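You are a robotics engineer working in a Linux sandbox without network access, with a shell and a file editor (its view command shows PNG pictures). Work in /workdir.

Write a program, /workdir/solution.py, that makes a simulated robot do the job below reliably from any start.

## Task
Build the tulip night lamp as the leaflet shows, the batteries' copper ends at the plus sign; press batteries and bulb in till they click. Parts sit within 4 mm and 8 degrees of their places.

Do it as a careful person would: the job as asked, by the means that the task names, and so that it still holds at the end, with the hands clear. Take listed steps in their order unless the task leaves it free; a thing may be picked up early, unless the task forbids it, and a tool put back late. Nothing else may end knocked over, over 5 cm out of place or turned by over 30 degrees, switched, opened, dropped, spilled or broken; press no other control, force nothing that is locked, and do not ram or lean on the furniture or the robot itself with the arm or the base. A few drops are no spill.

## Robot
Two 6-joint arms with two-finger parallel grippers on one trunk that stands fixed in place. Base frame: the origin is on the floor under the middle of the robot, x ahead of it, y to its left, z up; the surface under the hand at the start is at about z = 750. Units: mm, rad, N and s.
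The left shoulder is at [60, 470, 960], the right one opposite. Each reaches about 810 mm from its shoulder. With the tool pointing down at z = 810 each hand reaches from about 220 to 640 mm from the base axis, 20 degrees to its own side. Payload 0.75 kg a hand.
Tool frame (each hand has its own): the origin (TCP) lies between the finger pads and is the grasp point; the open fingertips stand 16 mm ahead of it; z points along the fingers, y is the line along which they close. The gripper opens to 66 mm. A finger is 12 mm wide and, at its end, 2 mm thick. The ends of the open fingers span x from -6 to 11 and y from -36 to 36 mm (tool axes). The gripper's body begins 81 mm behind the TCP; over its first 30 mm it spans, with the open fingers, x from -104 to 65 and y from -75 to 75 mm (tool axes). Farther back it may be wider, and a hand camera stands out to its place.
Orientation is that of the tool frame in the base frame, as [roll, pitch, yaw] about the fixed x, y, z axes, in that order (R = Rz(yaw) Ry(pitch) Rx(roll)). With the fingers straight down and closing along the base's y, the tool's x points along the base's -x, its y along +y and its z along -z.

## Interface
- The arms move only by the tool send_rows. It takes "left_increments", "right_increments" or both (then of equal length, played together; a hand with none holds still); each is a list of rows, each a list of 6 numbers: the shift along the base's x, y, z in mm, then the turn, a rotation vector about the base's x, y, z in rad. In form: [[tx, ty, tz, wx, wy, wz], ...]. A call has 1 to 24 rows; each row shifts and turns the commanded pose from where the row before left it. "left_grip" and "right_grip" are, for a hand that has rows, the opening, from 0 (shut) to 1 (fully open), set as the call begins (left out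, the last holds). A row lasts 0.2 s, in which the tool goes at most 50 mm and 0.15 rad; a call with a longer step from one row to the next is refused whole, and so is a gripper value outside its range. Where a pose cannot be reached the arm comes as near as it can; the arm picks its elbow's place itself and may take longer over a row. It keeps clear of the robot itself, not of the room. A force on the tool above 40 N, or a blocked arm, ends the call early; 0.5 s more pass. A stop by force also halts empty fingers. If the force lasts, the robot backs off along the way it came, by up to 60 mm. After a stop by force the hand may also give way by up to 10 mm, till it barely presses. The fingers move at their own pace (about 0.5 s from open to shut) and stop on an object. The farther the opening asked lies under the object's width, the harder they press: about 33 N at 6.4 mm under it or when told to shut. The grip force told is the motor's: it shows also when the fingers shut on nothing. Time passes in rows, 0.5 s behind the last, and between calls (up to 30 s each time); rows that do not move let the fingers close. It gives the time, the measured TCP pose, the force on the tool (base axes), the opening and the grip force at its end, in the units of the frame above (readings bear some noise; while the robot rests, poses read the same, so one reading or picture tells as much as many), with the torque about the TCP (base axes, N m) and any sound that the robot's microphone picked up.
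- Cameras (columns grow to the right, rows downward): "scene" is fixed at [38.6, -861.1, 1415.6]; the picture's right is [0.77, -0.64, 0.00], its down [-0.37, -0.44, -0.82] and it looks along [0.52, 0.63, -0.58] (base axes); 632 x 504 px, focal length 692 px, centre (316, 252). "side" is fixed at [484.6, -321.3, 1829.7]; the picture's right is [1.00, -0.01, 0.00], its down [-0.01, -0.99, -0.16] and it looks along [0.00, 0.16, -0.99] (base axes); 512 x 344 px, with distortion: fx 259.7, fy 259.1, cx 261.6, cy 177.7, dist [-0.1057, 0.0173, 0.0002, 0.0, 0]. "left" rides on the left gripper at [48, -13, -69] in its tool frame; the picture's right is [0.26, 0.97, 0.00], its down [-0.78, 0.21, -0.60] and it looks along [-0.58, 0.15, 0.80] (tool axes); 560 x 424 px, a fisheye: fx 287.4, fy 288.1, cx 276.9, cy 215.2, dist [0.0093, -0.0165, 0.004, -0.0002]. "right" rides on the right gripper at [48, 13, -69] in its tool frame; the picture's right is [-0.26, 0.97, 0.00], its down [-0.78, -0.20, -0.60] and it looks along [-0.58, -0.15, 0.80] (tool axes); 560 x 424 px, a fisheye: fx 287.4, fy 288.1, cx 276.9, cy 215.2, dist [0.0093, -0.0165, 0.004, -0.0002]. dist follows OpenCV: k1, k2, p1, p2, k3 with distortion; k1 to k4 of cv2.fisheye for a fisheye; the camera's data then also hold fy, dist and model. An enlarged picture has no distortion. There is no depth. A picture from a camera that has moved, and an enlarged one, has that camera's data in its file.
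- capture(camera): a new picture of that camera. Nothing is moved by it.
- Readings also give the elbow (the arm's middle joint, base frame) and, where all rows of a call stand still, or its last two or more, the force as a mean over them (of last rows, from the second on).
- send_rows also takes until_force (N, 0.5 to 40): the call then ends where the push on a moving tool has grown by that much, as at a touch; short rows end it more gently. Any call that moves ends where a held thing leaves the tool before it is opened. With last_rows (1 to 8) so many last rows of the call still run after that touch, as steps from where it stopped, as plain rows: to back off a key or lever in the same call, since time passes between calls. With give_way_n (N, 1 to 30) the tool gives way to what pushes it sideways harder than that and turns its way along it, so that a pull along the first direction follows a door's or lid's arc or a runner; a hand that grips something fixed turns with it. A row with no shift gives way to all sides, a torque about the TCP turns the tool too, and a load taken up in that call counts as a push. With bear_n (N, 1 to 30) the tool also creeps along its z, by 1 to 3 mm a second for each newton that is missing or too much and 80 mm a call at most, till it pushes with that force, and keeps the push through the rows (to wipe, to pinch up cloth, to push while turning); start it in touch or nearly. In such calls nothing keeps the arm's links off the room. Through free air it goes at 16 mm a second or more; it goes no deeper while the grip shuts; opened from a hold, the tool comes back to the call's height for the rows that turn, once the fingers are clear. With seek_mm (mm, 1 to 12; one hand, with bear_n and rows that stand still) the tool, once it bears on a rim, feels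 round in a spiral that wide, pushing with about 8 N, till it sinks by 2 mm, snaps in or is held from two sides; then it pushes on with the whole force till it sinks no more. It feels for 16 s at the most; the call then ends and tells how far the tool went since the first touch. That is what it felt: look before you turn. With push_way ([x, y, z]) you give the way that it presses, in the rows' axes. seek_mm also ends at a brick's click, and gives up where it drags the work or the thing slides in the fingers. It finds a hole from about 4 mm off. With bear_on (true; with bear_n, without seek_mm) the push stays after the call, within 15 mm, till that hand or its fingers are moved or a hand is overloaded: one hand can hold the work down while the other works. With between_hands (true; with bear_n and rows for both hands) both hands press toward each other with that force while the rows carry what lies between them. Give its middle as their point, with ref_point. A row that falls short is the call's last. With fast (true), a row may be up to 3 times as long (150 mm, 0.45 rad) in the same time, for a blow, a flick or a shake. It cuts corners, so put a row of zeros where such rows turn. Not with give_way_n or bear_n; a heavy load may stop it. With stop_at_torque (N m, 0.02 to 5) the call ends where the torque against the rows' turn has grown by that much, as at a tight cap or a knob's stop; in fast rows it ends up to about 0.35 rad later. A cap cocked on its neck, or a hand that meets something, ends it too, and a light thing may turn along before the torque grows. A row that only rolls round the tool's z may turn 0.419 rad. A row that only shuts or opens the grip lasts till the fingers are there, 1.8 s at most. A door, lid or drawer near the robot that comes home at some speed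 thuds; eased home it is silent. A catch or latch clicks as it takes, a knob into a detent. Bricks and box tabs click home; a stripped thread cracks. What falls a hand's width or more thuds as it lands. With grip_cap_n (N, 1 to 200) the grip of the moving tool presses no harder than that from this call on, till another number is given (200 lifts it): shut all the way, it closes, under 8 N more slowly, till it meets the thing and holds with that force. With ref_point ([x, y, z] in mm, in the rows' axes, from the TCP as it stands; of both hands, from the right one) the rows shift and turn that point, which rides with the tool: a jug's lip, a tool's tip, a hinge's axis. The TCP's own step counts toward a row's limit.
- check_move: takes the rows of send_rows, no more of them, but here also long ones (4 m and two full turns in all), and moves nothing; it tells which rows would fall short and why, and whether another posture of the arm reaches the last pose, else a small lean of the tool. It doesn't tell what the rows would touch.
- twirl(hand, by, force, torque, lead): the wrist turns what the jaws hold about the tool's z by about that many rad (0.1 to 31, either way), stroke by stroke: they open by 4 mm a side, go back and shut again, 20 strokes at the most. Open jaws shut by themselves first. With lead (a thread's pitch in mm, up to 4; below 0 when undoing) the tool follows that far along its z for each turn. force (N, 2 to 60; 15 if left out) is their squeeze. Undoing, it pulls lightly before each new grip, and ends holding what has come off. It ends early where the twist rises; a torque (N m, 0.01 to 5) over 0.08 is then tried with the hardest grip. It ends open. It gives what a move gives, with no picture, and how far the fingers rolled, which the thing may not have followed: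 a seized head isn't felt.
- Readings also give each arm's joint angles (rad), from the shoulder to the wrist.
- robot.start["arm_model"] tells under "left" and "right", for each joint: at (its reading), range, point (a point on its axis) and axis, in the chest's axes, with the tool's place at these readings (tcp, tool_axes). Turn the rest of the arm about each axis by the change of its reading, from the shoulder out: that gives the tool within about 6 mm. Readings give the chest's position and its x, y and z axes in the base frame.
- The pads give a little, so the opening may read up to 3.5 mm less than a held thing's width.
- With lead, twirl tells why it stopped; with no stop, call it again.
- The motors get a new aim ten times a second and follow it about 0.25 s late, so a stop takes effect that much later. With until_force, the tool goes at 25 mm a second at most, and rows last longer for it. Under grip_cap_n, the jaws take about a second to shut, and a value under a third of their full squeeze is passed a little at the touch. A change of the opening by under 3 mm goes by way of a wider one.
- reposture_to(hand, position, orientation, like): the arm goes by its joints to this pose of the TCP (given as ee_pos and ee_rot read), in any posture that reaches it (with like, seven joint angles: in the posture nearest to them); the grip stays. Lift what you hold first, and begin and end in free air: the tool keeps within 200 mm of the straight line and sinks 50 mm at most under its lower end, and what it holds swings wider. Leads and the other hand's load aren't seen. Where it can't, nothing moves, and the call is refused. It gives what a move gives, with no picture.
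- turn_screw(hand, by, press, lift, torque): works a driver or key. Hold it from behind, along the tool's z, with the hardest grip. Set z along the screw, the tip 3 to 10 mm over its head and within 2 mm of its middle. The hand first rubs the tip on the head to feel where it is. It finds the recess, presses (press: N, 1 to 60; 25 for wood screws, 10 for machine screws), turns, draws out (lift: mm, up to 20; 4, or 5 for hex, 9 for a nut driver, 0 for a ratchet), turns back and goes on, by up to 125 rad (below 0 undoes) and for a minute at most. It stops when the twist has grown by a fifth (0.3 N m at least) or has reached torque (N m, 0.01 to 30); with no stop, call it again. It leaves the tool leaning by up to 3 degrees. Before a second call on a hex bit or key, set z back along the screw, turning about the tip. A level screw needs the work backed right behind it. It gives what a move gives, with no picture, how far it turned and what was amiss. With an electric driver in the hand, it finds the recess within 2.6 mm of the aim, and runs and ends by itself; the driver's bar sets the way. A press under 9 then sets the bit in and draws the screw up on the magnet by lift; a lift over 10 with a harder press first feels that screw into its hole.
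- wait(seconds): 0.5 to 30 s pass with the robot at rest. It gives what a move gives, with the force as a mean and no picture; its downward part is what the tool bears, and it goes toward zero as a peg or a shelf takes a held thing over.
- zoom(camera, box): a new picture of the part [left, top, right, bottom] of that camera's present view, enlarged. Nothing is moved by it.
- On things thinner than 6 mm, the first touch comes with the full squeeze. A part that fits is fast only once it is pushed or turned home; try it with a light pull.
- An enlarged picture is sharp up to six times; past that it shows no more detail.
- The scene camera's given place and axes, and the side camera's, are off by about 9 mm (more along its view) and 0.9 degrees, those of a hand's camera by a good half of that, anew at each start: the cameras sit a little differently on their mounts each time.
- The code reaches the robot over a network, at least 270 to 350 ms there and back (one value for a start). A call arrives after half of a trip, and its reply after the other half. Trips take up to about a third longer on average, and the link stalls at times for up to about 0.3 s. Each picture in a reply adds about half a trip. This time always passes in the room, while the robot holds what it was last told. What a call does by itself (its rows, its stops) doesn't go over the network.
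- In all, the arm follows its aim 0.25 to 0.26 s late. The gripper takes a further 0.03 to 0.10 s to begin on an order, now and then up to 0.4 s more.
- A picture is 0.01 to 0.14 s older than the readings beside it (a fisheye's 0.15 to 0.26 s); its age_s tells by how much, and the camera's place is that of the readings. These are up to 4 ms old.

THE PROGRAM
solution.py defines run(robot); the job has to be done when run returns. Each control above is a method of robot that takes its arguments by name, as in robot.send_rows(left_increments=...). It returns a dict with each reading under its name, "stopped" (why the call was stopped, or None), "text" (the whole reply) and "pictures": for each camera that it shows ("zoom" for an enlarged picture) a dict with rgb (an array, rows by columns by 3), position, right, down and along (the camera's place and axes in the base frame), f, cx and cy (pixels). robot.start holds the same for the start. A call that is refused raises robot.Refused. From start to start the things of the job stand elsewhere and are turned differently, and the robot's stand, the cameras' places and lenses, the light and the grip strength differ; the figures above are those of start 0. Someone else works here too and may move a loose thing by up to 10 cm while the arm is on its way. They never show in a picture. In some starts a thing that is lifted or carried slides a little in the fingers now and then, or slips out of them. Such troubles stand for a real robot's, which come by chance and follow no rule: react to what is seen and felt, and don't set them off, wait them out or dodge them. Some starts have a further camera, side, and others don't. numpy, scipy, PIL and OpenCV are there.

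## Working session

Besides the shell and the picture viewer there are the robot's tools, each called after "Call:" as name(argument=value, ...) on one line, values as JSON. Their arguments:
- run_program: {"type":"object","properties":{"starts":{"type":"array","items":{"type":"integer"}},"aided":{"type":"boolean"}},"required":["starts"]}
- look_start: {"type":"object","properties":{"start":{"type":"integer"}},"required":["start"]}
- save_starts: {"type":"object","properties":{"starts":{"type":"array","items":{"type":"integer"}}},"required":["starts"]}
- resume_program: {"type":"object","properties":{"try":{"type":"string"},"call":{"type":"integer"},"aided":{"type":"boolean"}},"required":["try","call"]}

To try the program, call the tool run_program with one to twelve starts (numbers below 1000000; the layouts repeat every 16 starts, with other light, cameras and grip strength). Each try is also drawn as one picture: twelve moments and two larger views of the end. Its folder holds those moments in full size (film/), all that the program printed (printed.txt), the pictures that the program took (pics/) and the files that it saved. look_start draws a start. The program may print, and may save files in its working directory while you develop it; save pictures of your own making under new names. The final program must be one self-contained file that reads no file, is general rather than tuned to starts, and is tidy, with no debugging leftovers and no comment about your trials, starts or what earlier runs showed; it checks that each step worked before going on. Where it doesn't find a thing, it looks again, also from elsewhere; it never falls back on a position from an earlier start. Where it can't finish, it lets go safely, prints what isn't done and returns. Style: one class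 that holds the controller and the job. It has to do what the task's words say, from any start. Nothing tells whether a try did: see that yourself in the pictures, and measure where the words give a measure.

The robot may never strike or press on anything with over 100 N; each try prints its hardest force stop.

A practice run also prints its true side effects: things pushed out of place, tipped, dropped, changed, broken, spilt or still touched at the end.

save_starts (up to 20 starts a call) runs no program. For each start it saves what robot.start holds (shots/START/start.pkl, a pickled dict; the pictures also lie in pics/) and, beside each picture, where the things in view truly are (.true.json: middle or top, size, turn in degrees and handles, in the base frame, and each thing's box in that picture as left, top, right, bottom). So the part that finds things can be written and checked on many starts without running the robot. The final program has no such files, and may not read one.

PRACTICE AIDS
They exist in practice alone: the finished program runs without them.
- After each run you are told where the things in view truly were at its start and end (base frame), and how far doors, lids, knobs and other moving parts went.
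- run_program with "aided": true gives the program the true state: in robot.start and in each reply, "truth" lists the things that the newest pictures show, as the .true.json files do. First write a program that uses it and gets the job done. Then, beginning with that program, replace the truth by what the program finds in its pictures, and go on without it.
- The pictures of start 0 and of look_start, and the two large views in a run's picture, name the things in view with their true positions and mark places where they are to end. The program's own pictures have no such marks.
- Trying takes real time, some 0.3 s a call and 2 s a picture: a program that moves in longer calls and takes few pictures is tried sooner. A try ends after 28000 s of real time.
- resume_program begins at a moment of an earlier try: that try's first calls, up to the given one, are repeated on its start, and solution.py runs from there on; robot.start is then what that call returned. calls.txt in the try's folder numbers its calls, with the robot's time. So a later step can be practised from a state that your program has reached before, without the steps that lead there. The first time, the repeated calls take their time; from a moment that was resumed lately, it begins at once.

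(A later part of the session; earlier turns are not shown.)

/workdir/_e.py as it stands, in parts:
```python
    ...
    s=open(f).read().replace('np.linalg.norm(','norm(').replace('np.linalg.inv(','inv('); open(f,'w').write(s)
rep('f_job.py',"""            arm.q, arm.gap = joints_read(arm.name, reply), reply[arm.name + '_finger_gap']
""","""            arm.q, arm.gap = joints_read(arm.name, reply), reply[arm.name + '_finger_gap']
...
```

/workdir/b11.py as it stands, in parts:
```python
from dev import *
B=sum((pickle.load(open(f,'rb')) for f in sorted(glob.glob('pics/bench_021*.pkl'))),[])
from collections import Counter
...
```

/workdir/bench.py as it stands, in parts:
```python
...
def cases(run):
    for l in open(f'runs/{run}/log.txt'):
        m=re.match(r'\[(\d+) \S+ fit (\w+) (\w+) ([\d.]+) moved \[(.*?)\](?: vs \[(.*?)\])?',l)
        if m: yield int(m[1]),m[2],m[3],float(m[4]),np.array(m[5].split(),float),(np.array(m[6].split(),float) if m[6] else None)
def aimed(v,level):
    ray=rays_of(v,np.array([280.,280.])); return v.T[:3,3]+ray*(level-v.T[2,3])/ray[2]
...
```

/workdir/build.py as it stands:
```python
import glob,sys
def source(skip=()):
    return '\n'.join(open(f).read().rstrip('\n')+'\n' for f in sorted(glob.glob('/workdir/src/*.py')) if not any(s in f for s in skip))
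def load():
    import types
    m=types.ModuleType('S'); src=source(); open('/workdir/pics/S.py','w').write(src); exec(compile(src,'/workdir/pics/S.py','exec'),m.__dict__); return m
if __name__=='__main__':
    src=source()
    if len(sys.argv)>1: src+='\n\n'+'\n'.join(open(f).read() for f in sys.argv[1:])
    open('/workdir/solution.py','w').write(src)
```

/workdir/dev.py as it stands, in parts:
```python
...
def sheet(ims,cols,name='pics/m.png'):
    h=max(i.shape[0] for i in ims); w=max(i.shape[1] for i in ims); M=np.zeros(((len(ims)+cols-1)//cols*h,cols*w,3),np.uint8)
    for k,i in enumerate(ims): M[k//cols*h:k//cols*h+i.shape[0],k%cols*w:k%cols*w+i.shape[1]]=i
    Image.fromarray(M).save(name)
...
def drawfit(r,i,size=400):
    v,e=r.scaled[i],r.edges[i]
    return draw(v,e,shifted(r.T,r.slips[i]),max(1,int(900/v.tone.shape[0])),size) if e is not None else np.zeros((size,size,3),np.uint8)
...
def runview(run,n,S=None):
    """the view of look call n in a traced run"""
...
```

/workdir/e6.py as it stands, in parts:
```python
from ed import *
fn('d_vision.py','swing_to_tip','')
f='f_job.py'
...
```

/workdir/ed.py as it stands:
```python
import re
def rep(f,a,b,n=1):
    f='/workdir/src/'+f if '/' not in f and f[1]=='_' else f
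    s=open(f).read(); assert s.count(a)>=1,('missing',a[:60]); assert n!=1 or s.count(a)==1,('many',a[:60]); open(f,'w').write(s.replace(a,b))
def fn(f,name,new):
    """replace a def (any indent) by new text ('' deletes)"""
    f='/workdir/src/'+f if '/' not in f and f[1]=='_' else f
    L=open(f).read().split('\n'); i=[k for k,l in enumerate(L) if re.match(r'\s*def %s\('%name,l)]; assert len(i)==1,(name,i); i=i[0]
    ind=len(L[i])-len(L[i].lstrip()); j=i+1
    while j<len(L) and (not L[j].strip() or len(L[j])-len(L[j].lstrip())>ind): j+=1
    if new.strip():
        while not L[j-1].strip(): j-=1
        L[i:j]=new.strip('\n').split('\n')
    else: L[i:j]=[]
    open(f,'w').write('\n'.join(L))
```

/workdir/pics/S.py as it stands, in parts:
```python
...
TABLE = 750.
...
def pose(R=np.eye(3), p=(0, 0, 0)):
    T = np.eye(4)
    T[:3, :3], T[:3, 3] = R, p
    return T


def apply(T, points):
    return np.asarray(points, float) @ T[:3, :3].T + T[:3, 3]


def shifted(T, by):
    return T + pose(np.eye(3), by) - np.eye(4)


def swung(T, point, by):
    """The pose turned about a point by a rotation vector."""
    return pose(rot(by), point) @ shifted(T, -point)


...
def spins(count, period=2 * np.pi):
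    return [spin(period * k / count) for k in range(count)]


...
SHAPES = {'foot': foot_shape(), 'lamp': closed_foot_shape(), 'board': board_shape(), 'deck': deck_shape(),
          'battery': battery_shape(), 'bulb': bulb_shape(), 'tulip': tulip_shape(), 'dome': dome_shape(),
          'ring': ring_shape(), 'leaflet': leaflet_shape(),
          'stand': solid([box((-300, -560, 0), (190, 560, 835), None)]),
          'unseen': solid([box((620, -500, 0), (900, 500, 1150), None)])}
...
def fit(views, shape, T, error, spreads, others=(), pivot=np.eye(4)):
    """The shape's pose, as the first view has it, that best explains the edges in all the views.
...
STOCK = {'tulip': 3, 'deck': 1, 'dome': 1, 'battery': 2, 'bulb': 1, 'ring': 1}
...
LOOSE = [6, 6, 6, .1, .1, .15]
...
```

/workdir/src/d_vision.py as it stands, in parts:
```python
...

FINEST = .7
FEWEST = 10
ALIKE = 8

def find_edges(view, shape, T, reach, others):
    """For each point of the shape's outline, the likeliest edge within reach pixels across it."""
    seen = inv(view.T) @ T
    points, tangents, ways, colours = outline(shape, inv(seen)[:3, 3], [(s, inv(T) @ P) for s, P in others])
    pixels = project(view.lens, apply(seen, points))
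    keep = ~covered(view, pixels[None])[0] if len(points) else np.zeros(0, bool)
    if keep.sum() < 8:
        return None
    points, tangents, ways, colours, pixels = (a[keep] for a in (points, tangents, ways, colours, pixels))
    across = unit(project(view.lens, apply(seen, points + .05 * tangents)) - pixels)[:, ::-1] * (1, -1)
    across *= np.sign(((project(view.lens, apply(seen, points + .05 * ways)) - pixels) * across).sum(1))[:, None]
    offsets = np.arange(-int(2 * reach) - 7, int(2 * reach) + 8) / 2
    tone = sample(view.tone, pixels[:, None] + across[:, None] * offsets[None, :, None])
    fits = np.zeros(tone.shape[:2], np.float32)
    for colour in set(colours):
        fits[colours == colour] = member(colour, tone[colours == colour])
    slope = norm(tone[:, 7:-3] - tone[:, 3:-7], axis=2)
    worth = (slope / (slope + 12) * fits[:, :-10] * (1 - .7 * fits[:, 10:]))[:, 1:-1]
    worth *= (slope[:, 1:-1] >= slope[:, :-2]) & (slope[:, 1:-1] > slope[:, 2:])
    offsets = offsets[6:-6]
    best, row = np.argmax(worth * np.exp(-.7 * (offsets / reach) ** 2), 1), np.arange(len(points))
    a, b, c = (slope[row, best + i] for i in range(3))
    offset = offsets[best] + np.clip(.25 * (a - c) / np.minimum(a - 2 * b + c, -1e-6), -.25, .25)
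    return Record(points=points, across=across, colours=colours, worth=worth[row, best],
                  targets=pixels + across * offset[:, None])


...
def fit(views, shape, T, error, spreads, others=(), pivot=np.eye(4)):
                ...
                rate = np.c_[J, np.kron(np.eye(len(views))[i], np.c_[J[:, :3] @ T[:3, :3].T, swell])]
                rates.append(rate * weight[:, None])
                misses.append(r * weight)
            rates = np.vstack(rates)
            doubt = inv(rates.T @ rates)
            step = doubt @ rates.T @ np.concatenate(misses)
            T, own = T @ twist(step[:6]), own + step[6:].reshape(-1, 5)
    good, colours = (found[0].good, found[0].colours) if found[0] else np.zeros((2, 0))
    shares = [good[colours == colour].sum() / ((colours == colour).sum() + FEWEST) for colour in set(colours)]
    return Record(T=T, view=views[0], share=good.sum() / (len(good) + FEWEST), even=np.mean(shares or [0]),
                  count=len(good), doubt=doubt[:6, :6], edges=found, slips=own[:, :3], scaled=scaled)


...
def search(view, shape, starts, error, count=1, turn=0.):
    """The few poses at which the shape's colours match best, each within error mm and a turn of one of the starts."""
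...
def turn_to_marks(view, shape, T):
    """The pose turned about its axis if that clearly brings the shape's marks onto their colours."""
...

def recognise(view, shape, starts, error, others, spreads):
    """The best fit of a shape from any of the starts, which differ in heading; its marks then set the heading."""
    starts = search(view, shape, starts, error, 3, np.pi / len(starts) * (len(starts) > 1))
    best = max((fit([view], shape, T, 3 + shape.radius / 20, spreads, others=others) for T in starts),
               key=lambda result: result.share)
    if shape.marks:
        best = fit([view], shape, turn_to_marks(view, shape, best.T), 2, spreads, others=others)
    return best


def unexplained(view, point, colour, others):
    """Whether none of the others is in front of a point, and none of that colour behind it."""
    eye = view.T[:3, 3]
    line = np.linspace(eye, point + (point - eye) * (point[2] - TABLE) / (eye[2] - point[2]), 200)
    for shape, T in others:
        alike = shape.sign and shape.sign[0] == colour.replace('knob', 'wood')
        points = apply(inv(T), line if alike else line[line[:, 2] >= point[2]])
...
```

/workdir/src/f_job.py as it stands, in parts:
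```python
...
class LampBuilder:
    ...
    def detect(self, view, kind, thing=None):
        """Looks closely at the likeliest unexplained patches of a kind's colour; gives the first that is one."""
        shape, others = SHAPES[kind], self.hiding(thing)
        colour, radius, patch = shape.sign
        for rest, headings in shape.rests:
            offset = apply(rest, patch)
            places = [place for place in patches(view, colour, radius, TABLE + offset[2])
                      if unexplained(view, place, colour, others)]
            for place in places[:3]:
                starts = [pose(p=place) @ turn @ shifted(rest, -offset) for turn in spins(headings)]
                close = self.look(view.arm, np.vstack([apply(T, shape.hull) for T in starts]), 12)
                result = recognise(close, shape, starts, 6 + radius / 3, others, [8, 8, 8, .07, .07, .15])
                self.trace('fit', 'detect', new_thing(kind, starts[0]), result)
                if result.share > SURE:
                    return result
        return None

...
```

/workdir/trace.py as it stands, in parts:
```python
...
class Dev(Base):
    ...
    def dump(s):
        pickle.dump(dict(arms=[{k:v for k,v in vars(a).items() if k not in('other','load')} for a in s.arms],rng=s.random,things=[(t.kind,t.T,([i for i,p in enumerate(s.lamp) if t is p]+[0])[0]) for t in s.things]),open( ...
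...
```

```bash
cd /workdir; cat > b12.py <<'E'
from dev import *
B=sum((pickle.load(open(f,'rb')) for f in sorted(glob.glob('pics/bench_021*.pkl'))),[])
kind=sys.argv[1]; lo,hi,d0,d1=map(float,sys.argv[2:6])
P=[b for b in B if b['kind']==kind and lo<=b['share']<hi and d0<=b['d']<d1]
P=P[::max(1,len(P)//15)][:15]
ims=[]
for b in P:
    v=runview(b['run'],b['n']); r=fit([v],SHAPES[kind],b['T'],1,[.01]*3+[1e-4]*3,[(SHAPES[k],T) for k,T in b['others']])
    im=drawfit(r,0,300); cv2.putText(im,'%s %d %s %.2f d%.0f'%(b['run'][9:],b['n'],b['why'],b['share'],b['d']),(4,14),0,.5,(255,255,0)); ims.append(im)
sheet(ims,5)
E
OMP_NUM_THREADS=1 python3 b12.py battery 0.3 0.62 0 15
```

```text
(no output)
```

View /workdir/pics/m.png

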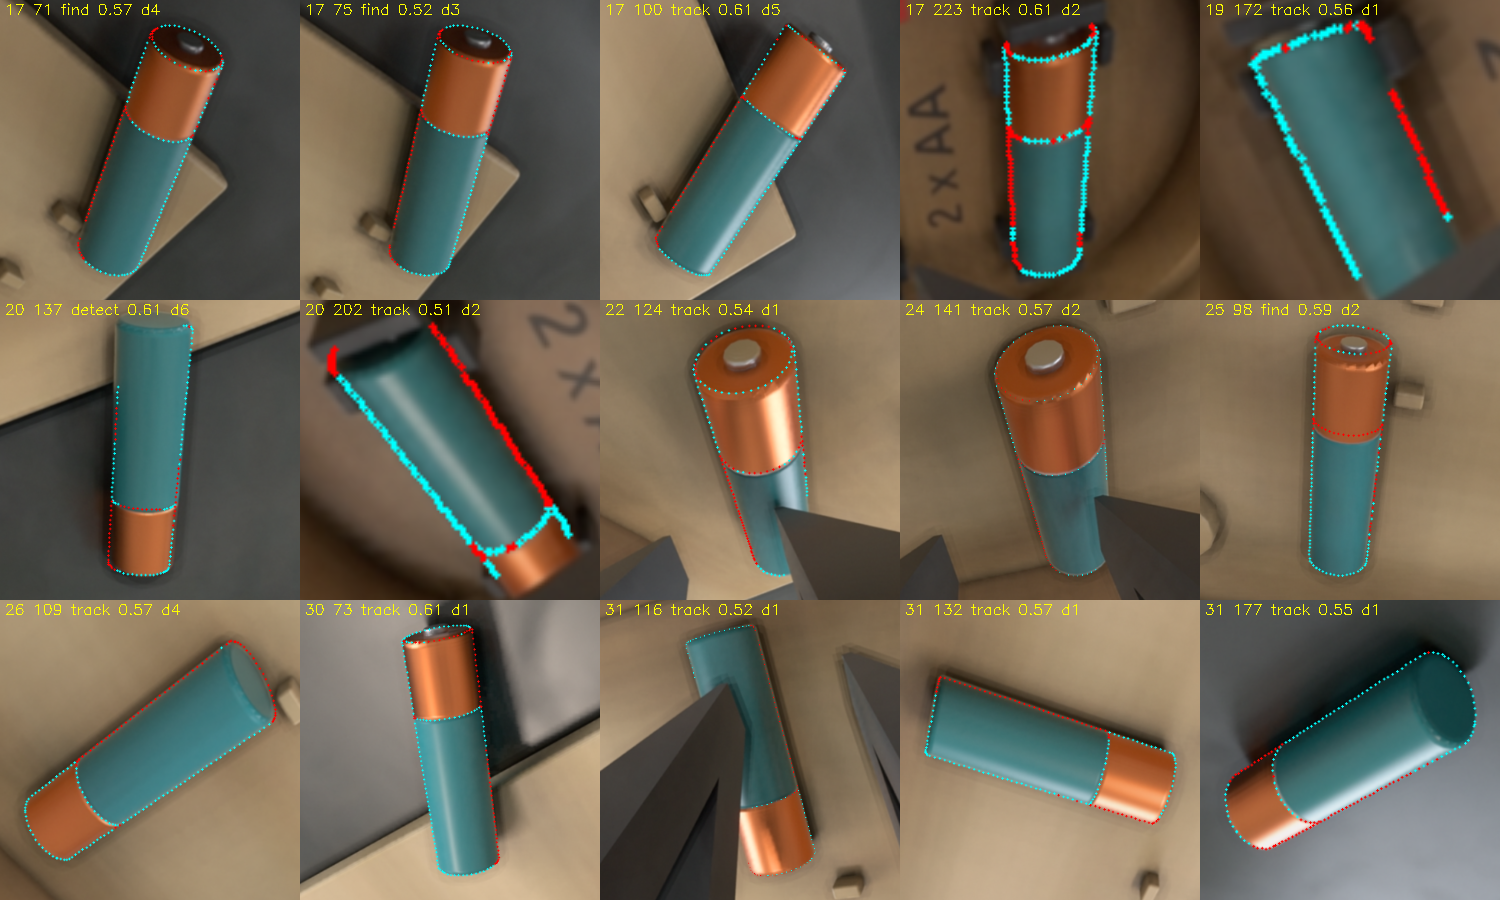

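```bash
cd /workdir; cat > b13.py <<'E'
from dev import *
B=sum((pickle.load(open(f,'rb')) for f in sorted(glob.glob('pics/bench_021*.pkl'))),[])
keep=[]
for kind,lim in (('battery',70),('bulb',60),('ring',9),('dome',20),('deck',8),('tulip',6)):
    P=[b for b in B if b['kind']==kind]
    if kind=='dome': P=sorted(P,key=lambda b:-b['share'])[:lim]
    else:
        N=sorted([b for b in P if b['d']>=15],key=lambda b:-b['share'])[:16]
        P=sorted([b for b in P if b['d']<15],key=lambda b:b['share'])[:lim-len(N)]+N
    for b in P:
        v=runview(b['run'],b['n']); b['view']=Record(lens=v.lens,T=v.T,arm=v.arm,tone=v.tone.astype(np.float16),mask=v.mask.astype(np.float16)); keep.append(b)
pickle.dump(keep,open('pics/bench.pkl','wb')); print(len(keep))
E
OMP_NUM_THREADS=1 python3 b13.py
cat > b14.py <<'E'
from dev import *
B=pickle.load(open('pics/bench.pkl','rb'))
def view(b):
    v=b['view']; return Record(lens=v.lens,T=v.T,arm=v.arm,tone=v.tone.astype(np.float32),mask=v.mask.astype(np.float32),tints={})
if __name__=='__main__':
  for b in B:
    r=fit([view(b)],SHAPES[b['kind']],b['T'],3,LOOSE,[(SHAPES[k],T) for k,T in b['others']]); b['new']=r.share
  for kind in STOCK:
    for tag,lo,hi in (('pos',0,7.5),('mid',7.5,15),('neg',15,1e9)):
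        P=sorted([b for b in B if b['kind']==kind and lo<=b['d']<hi],key=lambda b:b['share'])
        if P: print(kind,tag,' '.join('%d>%d'%(100*b['share'],100*b['new']) for b in P))
E
python3 - <<'E'
import sys; sys.path.insert(0,'/workdir')
from ed import *
rep('d_vision.py',"""    offsets = np.arange(-int(2 * reach) - 7, int(2 * reach) + 8) / 2
""","""    sheen = int(2 * SHEEN / view.grain)
    offsets = np.arange(-int(2 * reach) - 7 - sheen, int(2 * reach) + 8) / 2
""")
rep('d_vision.py',"""    slope = norm(tone[:, 7:-3] - tone[:, 3:-7], axis=2)
    worth = (slope / (slope + 12) * fits[:, :-10] * (1 - .7 * fits[:, 10:]))[:, 1:-1]
""","""    inside = np.maximum(fits, .45 * np.maximum.accumulate(fits, 1))
    tone, fits, inside, offsets = tone[:, sheen:], fits[:, sheen:], inside[:, sheen:], offsets[sheen:]
    slope = norm(tone[:, 7:-3] - tone[:, 3:-7], axis=2)
    worth = (slope / (slope + 12) * inside[:, :-10] * (1 - .7 * fits[:, 10:]))[:, 1:-1]
""")
rep('d_vision.py',"FINEST = .7\n","FINEST = .7\nSHEEN = 1.8\n")
E
time OMP_NUM_THREADS=1 python3 b14.py
```

```text
171
tulip pos 62>66 73>76 74>79 77>78 78>92 78>88
deck pos 57>58 59>59 61>61 64>64 66>74 66>66 67>65 68>68
dome neg 35>34 39>37 39>41 40>40 40>45 40>41 41>42 42>47 43>43 43>46 44>42 44>47 46>47 46>41 46>49 47>41 47>49 49>48 50>51 58>60
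battery pos 37>90 40>81 42>87 44>60 50>78 51>70 51>72 52>69 52>80 53>80 54>74 55>87 55>78 56>79 56>76 56>81 56>76 56>90 57>83 58>85 58>82 58>87 59>83 59>64 59>83 59>84 59>74 59>83 60>78 60>88 60>89 60>84 60>75 60>85 60>80 61>83 61>85 61>81 61>77 61>81 62>75 62>82 62>78 62>81 62>85 63>64 63>84 63>88 63>77 63>81 63>77 64>78 64>76 65>80 65>83 65>86 65>83 65>83 65>83 65>90 65>77
battery mid 61>73
battery neg 14>16 21>22 25>18 30>35 33>35 43>43 46>72 50>50
bulb pos 15>18 17>20 30>35 46>73 50>84 51>80 57>84 60>69 65>84 67>81 67>69 68>84 72>85 75>82 76>83 76>85 76>80 76>88 77>89 77>80 77>89 77>82 77>80 77>89 78>85 78>84 78>85 78>84 80>80 80>81 80>87
bulb mid 19>24 22>36 23>23 24>30 30>25 30>43 32>32 36>37 40>56 43>58 45>60 51>66 61>70
bulb neg 21>30 23>28 23>28 23>25 25>24 25>25 27>33 29>29 29>28 32>31 33>33 34>40 36>38 37>42 37>34 39>38
ring pos 75>76 79>79 79>80 83>83 84>83
ring mid 39>40
ring neg 26>33
real	0m37.915s
user	0m37.794s
sys	0m1.515s
```

```bash
cd /workdir; cat > b15.py <<'E'
from b14 import *
ims=[]
for b in B:
    if b['kind']=='battery' and (b['d']>15 and b['share']>.42 or .435<b['share']<.45) or b['kind']=='bulb' and b['d']<15 and (b['d']>7.5 or b['share']<.35):
        r=fit([view(b)],SHAPES[b['kind']],b['T'],3,LOOSE,[(SHAPES[k],T) for k,T in b['others']])
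        im=drawfit(r,0,250); cv2.putText(im,'%s %d %s %.2f d%.0f'%(b['run'][9:],b['n'],b['why'],r.share,b['d']),(4,14),0,.5,(255,255,0)); ims.append(im)
sheet(ims,6)
E
OMP_NUM_THREADS=1 python3 b15.py
```

```text
(no output)
```

View /workdir/pics/m.png

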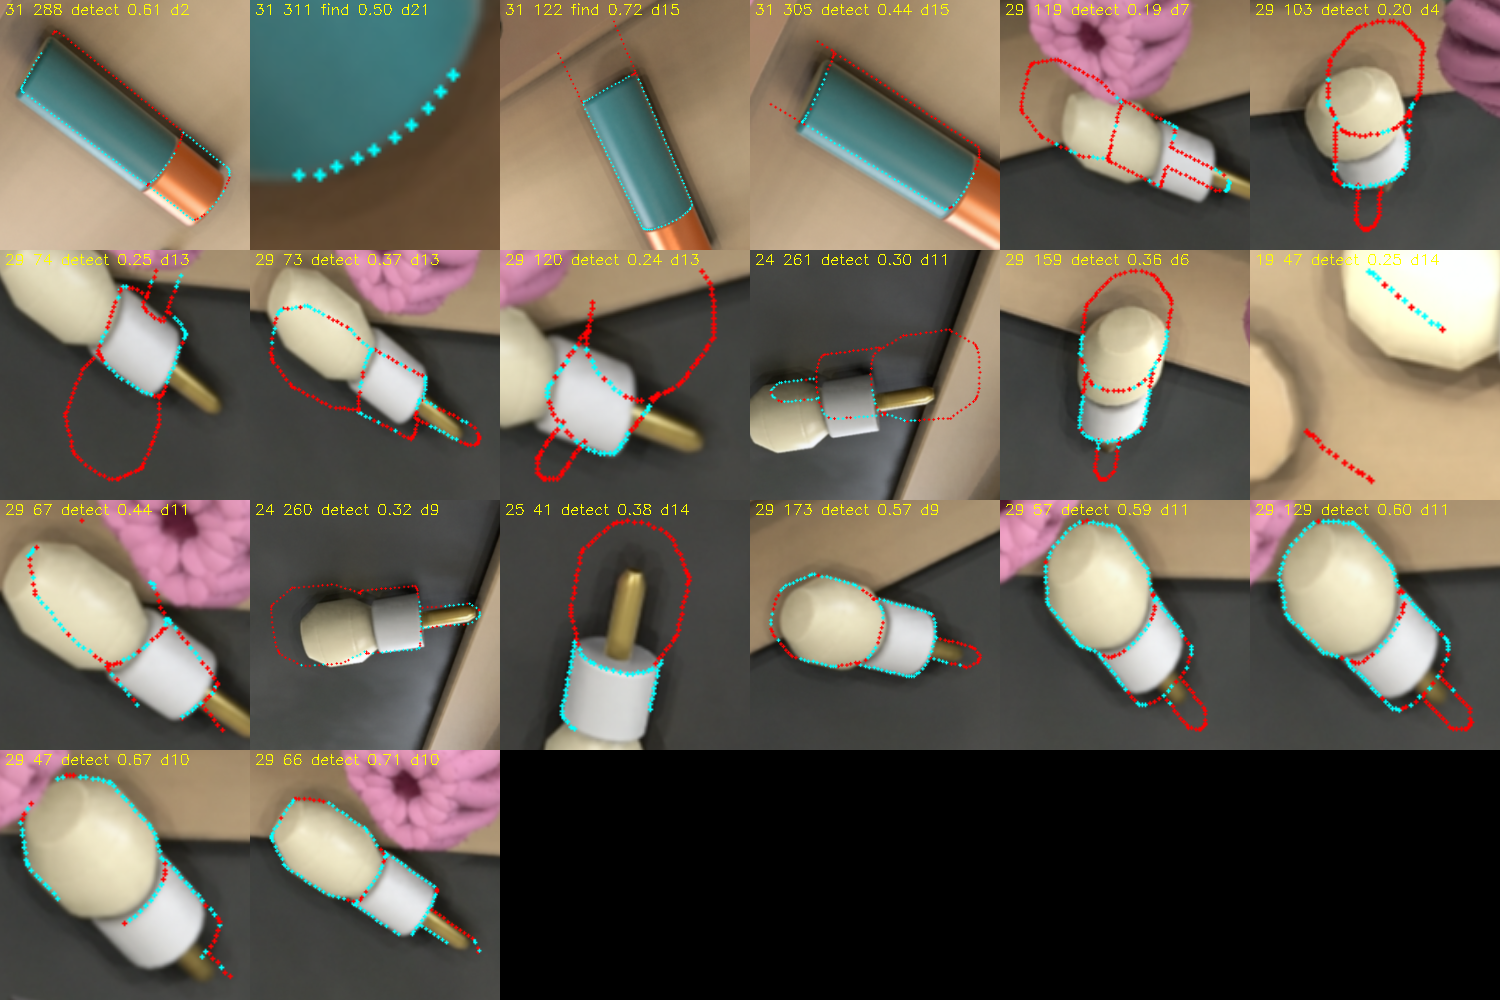

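```bash
cd /workdir; python3 - <<'E'
import sys; sys.path.insert(0,'/workdir')
from ed import *
rep('d_vision.py',"""    shares = [good[colours == colour].sum() / ((colours == colour).sum() + FEWEST) for colour in set(colours)]
    return Record(T=T, view=views[0], share=good.sum() / (len(good) + FEWEST), even=np.mean(shares or [0]),
                  count=len(good), doubt=doubt[:6, :6], edges=found, slips=own[:, :3], scaled=scaled)
""","""    hits, counts = np.array([(good[colours == c].sum(), (colours == c).sum()) for c in set(colours)] or [(0, 0)]).T
    weakest = ((hits + FEWEST) / (counts + FEWEST)).min()
    return Record(T=T, view=views[0], share=hits.sum() / (len(good) + FEWEST) * min(1, .55 + weakest), weakest=weakest,
                  even=np.mean(hits / (counts + FEWEST)), count=len(good), doubt=doubt[:6, :6], edges=found, slips=own[:, :3], scaled=scaled)
""")
fn('d_vision.py','recognise','''
def recognise(view, shape, starts, error, others, spreads):
    """The best fit of a shape from any of the starts, which differ in heading; its marks then set the heading.

    A lying part that fits badly is also tried as if it leant on something.
    """
    results, turn = [], np.pi / len(starts) * (len(starts) > 1)
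    for tilt in (0, .38, -.38) if abs(starts[0][2, 2]) < .7 else (0,):
        tilted = [swung(T, apply(T, shape.sign[2]), tilt * np.cross(T[:3, 2], Z)) for T in starts]
        results += [fit([view], shape, T, 3 + shape.radius / 20, spreads, others)
                    for T in search(view, shape, tilted, error, 3, turn)]
        best = max(results, key=lambda result: result.share)
        if best.share > .78:
            break
    return fit([view], shape, turn_to_marks(view, shape, best.T), 2, spreads, others) if shape.marks else best
''')
E
cat > b16.py <<'E'
from b14 import *
from bench import aimed
ims=[]
for b in B:
    if b['kind']=='bulb' and b['d']<15 and (b['d']>7.5 or b['share']<.35) or b['kind']=='bulb' and b['d']>15 and b['share']>.33:
        shape=SHAPES['bulb']; v=view(b); colour,radius,patch=shape.sign; rest,h=shape.rests[0]; offset=apply(rest,patch); place=aimed(v,TABLE+offset[2])
        starts=[pose(p=place)@t@shifted(rest,-offset) for t in spins(h)]; t=time.time()
        r=recognise(v,shape,starts,6+radius/3,[(SHAPES[k],T) for k,T in b['others']],[8,8,8,.07,.07,.15])
        im=drawfit(r,0,250); cv2.putText(im,'%s %d %.2f d%.0f t%.0f %.1fs'%(b['run'][9:],b['n'],r.share,b['d'],np.degrees(np.arcsin(r.T[2,2])),time.time()-t),(4,14),0,.5,(255,255,0)); ims.append(im)
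sheet(ims,6)
E
(OMP_NUM_THREADS=1 python3 b14.py > pics/b14.txt &) ; OMP_NUM_THREADS=1 python3 b16.py; sleep 5; cat pics/b14.txt
```

```text
tulip pos 62>66 73>76 74>79 77>78 78>92 78>88
deck pos 57>58 59>59 61>61 64>64 66>74 66>66 67>65 68>68
dome neg 35>25 39>37 39>31 40>30 40>45 40>36 41>40 42>43 43>38 43>46 44>42 44>38 46>37 46>39 46>49 47>38 47>41 49>48 50>51 58>60
battery pos 37>90 40>81 42>87 44>60 50>78 51>70 51>72 52>69 52>80 53>80 54>74 55>87 55>78 56>79 56>76 56>81 56>76 56>90 57>83 58>85 58>82 58>87 59>83 59>64 59>83 59>84 59>74 59>83 60>78 60>88 60>89 60>84 60>75 60>85 60>80 61>83 61>85 61>81 61>77 61>81 62>75 62>82 62>78 62>81 62>85 63>64 63>84 63>88 63>77 63>81 63>77 64>78 64>76 65>80 65>83 65>86 65>83 65>83 65>83 65>90 65>77
battery mid 61>73
battery neg 14>11 21>16 25>11 30>24 33>25 43>43 46>60 50>50
bulb pos 15>15 17>16 30>32 46>73 50>84 51>80 57>84 60>69 65>84 67>81 67>69 68>84 72>85 75>82 76>83 76>85 76>80 76>88 77>89 77>80 77>89 77>82 77>80 77>89 78>85 78>84 78>85 78>84 80>80 80>81 80>87
bulb mid 19>17 22>36 23>18 24>24 30>24 30>43 32>25 36>25 40>53 43>48 45>49 51>66 61>70
bulb neg 21>21 23>23 23>23 23>17 25>17 25>18 27>26 29>23 29>26 32>29 33>27 34>32 36>31 37>42 37>28 39>38
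ring pos 75>76 79>79 79>80 83>83 84>83
ring mid 39>40
ring neg 26>31
```

View /workdir/pics/m.png

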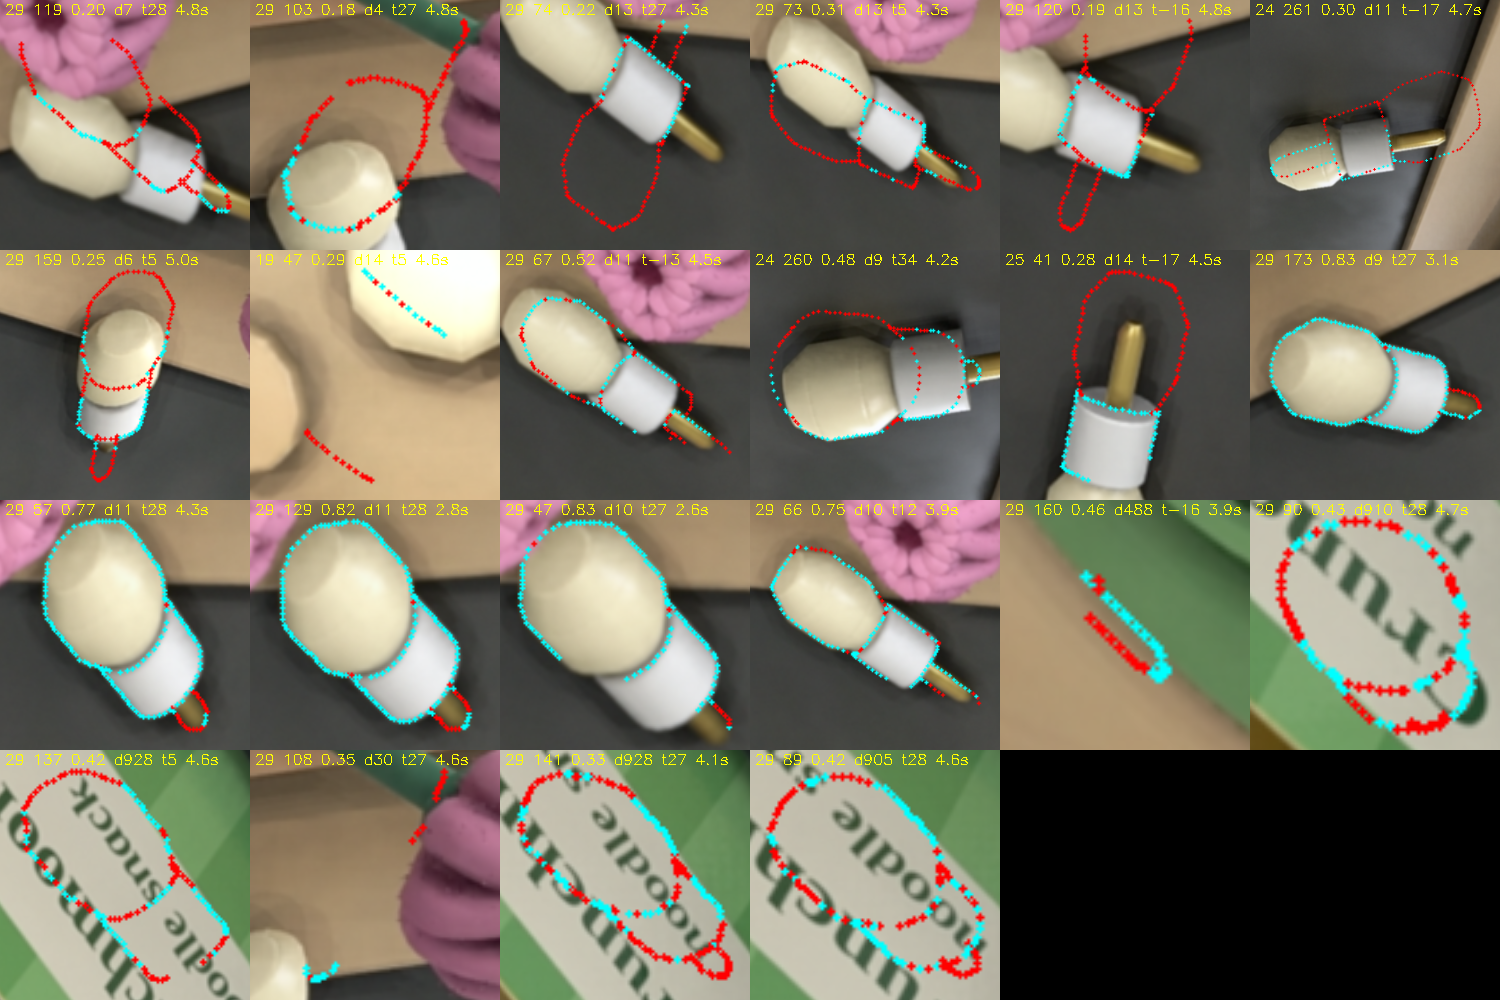

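```bash
cd /workdir; sed -i 's/r=recognise(v,shape,starts,6+radius\/3,/r=recognise(v,shape,starts,15,/' b16.py; OMP_NUM_THREADS=1 python3 b16.py; python3 - <<'E'
import json,glob
for s in range(16):
    seen={}
    for f in glob.glob(f'/workdir/shots/{s}/pics/*.true.json'):
        d=json.load(open(f)); d=d if isinstance(d,list) else d.get('things',d)
        for t in d:
            if not any(k in t['name'] for k in ('lamp foot','moss deck','tulip','dome','bow ring','battery','bulb','leaflet')): seen[t['name']]=(t.get('centre') or t.get('top'),t.get('size'))
    print(s,seen)
E
```

```text
0 {'green floral tape roll': ([610.0, 295.0, 756.0], [62.0, 62.0, 12.0])}
1 {'green floral tape roll': ([510.0, 395.0, 756.0], [62.0, 62.0, 12.0])}
2 {'green floral tape roll': ([610.0, 295.0, 756.0], [62.0, 62.0, 12.0])}
3 {'green floral tape roll': ([510.0, 295.0, 756.0], [62.0, 62.0, 12.0]), 'spare glue stick': ([475.0, 420.0, 753.0], [100.0, 7.0, 7.0]), 'pliers': ([548.0, 398.0, 758.0], [173.0, 40.0, 16.0])}
4 {'green floral tape roll': ([510.0, 345.0, 756.0], [62.0, 62.0, 12.0]), 'pink pipe cleaner flower': ([608.0, 180.0, 769.0], [75.0, 78.0, 271.0])}
5 {'green floral tape roll': ([510.0, 295.0, 756.0], [62.0, 62.0, 12.0]), 'pink pipe cleaner flower': ([608.0, 130.0, 769.0], [75.0, 78.0, 271.0])}
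6 {'green floral tape roll': ([610.0, 295.0, 756.0], [62.0, 62.0, 12.0])}
7 {}
8 {'green floral tape roll': ([610.0, 295.0, 756.0], [62.0, 62.0, 12.0])}
9 {'green floral tape roll': ([510.0, 345.0, 756.0], [62.0, 62.0, 12.0])}
10 {}
11 {'green floral tape roll': ([510.0, 245.0, 756.0], [62.0, 62.0, 12.0]), 'pink pipe cleaner flower': ([608.0, 80.0, 769.0], [75.0, 78.0, 271.0]), 'spare glue stick': ([475.0, 370.0, 753.0], [100.0, 7.0, 7.0])}
12 {'green floral tape roll': ([510.0, 245.0, 756.0], [62.0, 62.0, 12.0]), 'pink pipe cleaner flower': ([608.0, 80.0, 769.0], [75.0, 78.0, 271.0]), 'spare glue stick': ([475.0, 370.0, 753.0], [100.0, 7.0, 7.0])}
13 {'green floral tape roll': ([510.0, 395.0, 756.0], [62.0, 62.0, 12.0]), 'spare glue stick': ([475.0, 520.0, 753.0], [100.0, 7.0, 7.0]), 'pliers': ([548.0, 498.0, 758.0], [173.0, 40.0, 16.0]), 'pink pipe cleaner flower': ([608.0, 230.0, 769.0], [75.0, 78.0, 271.0]), 'yellow pipe cleaner flower': ([603.0, 331.0, 769.0], [75.0, 78.0, 271.0])}
14 {'green floral tape roll': ([560.0, 445.0, 756.0], [62.0, 62.0, 12.0])}
15 {'green floral tape roll': ([560.0, 345.0, 756.0], [62.0, 62.0, 12.0]), 'spare glue stick': ([525.0, 470.0, 753.0], [100.0, 7.0, 7.0]), 'pliers': ([598.0, 448.0, 758.0], [173.0, 40.0, 16.0])}
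```

View /workdir/pics/m.png

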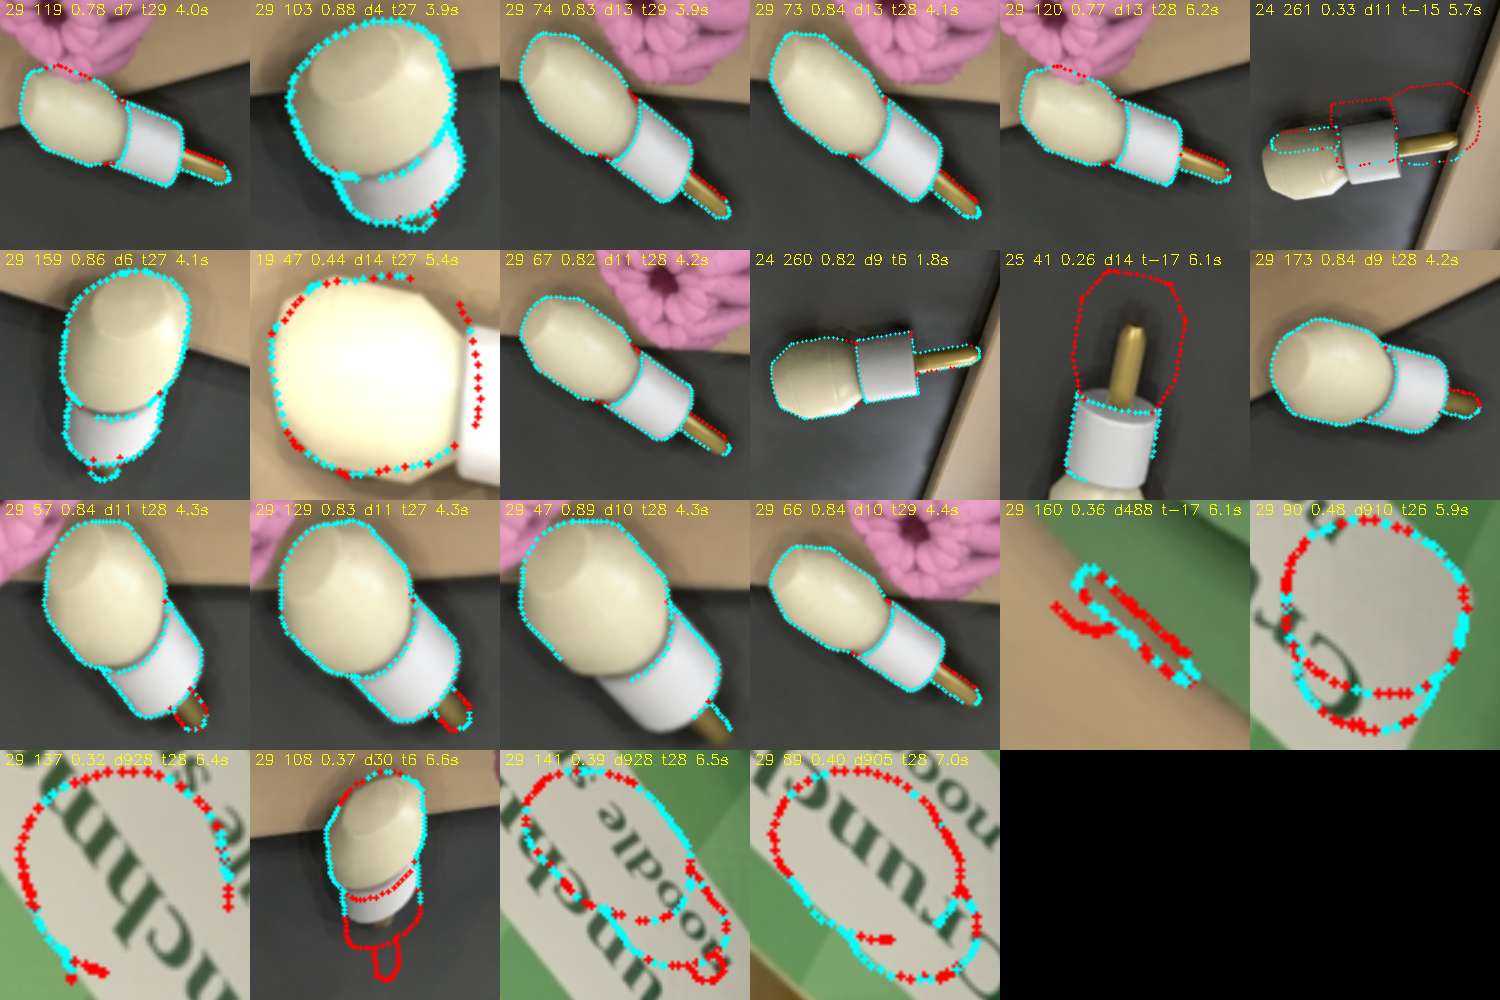

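```bash
cd /workdir; python3 - <<'E'
import sys; sys.path.insert(0,'/workdir')
from ed import *
rep('f_job.py',"recognise(close, shape, starts, 6 + radius / 3,","recognise(close, shape, starts, 12 + radius / 4,")
import glob,re,collections,numpy as np
D=collections.defaultdict(list)
for f in glob.glob('runs/02[12]*/log.txt'):
    cur=None
    for l in open(f):
        m=re.search(r'=== install (\w+)',l)
        if m: cur=m[1]
        m=re.search(r'fit (\w+) (\w+) ([\d.]+)',l)
        if m and cur and m[1] in('track','held','slid','find'): D[cur,m[1].replace('slid','held'),m[2]].append(float(m[3]))
for k,v in sorted(D.items()): print(k,len(v),np.percentile(v,[0,10,25,50,90]).round(2))
E
ls runs | tail -16
```

```text
('battery', 'find', 'battery') 66 [0.   0.51 0.65 0.75 0.89]
('battery', 'held', 'battery') 78 [0.2  0.62 0.7  0.76 0.88]
('battery', 'track', 'battery') 117 [0.   0.58 0.65 0.78 0.92]
('battery', 'track', 'foot') 63 [0.82 0.85 0.88 0.9  0.94]
('bulb', 'find', 'bulb') 21 [0.76 0.78 0.82 0.83 0.9 ]
('bulb', 'held', 'bulb') 24 [0.54 0.6  0.7  0.76 0.83]
('bulb', 'track', 'bulb') 49 [0.46 0.66 0.78 0.8  0.88]
('bulb', 'track', 'deck') 27 [0.56 0.67 0.72 0.76 0.85]
('deck', 'find', 'deck') 10 [0.76 0.79 0.8  0.82 0.86]
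('deck', 'held', 'deck') 30 [0.62 0.72 0.74 0.77 0.8 ]
('deck', 'track', 'deck') 20 [0.77 0.8  0.82 0.83 0.86]
('deck', 'track', 'foot') 40 [0.55 0.79 0.84 0.9  0.95]
('dome', 'find', 'deck') 8 [0.3  0.32 0.38 0.45 0.79]
('dome', 'find', 'dome') 13 [0.08 0.39 0.96 0.96 0.97]
('dome', 'find', 'lamp') 7 [0.76 0.78 0.86 0.92 0.95]
('dome', 'held', 'dome') 35 [0.59 0.8  0.83 0.88 0.93]
('dome', 'track', 'dome') 15 [0.76 0.85 0.92 0.94 0.95]
('dome', 'track', 'lamp') 46 [0.   0.   0.   0.54 0.8 ]
('ring', 'find', 'ring') 25 [0.   0.   0.   0.75 0.93]
('ring', 'held', 'ring') 33 [0.   0.   0.   0.01 0.83]
('ring', 'track', 'dome') 22 [0.86 0.87 0.9  0.91 0.95]
('ring', 'track', 'ring') 30 [0.   0.66 0.77 0.84 0.9 ]
('tulip', 'find', 'lamp') 3 [0.51 0.51 0.52 0.53 0.59]
('tulip', 'find', 'ring') 4 [0.   0.26 0.64 0.88 0.91]
('tulip', 'find', 'tulip') 32 [0.38 0.85 0.89 0.9  0.93]
('tulip', 'held', 'ring') 4 [0. 0. 0. 0. 0.]
('tulip', 'held', 'tulip') 93 [0.75 0.84 0.87 0.89 0.92]
('tulip', 'track', 'deck') 120 [0.   0.68 0.74 0.78 0.82]
('tulip', 'track', 'ring') 5 [0.8  0.8  0.8  0.86 0.9 ]
('tulip', 'track', 'tulip') 86 [0.65 0.8  0.87 0.89 0.92]
020_start11
021_start16
021_start17
021_start19
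021_start20
021_start21
021_start22
021_start24
021_start25
021_start26
021_start29
021_start30
021_start31
022_start19
022_start21
022_start26
```

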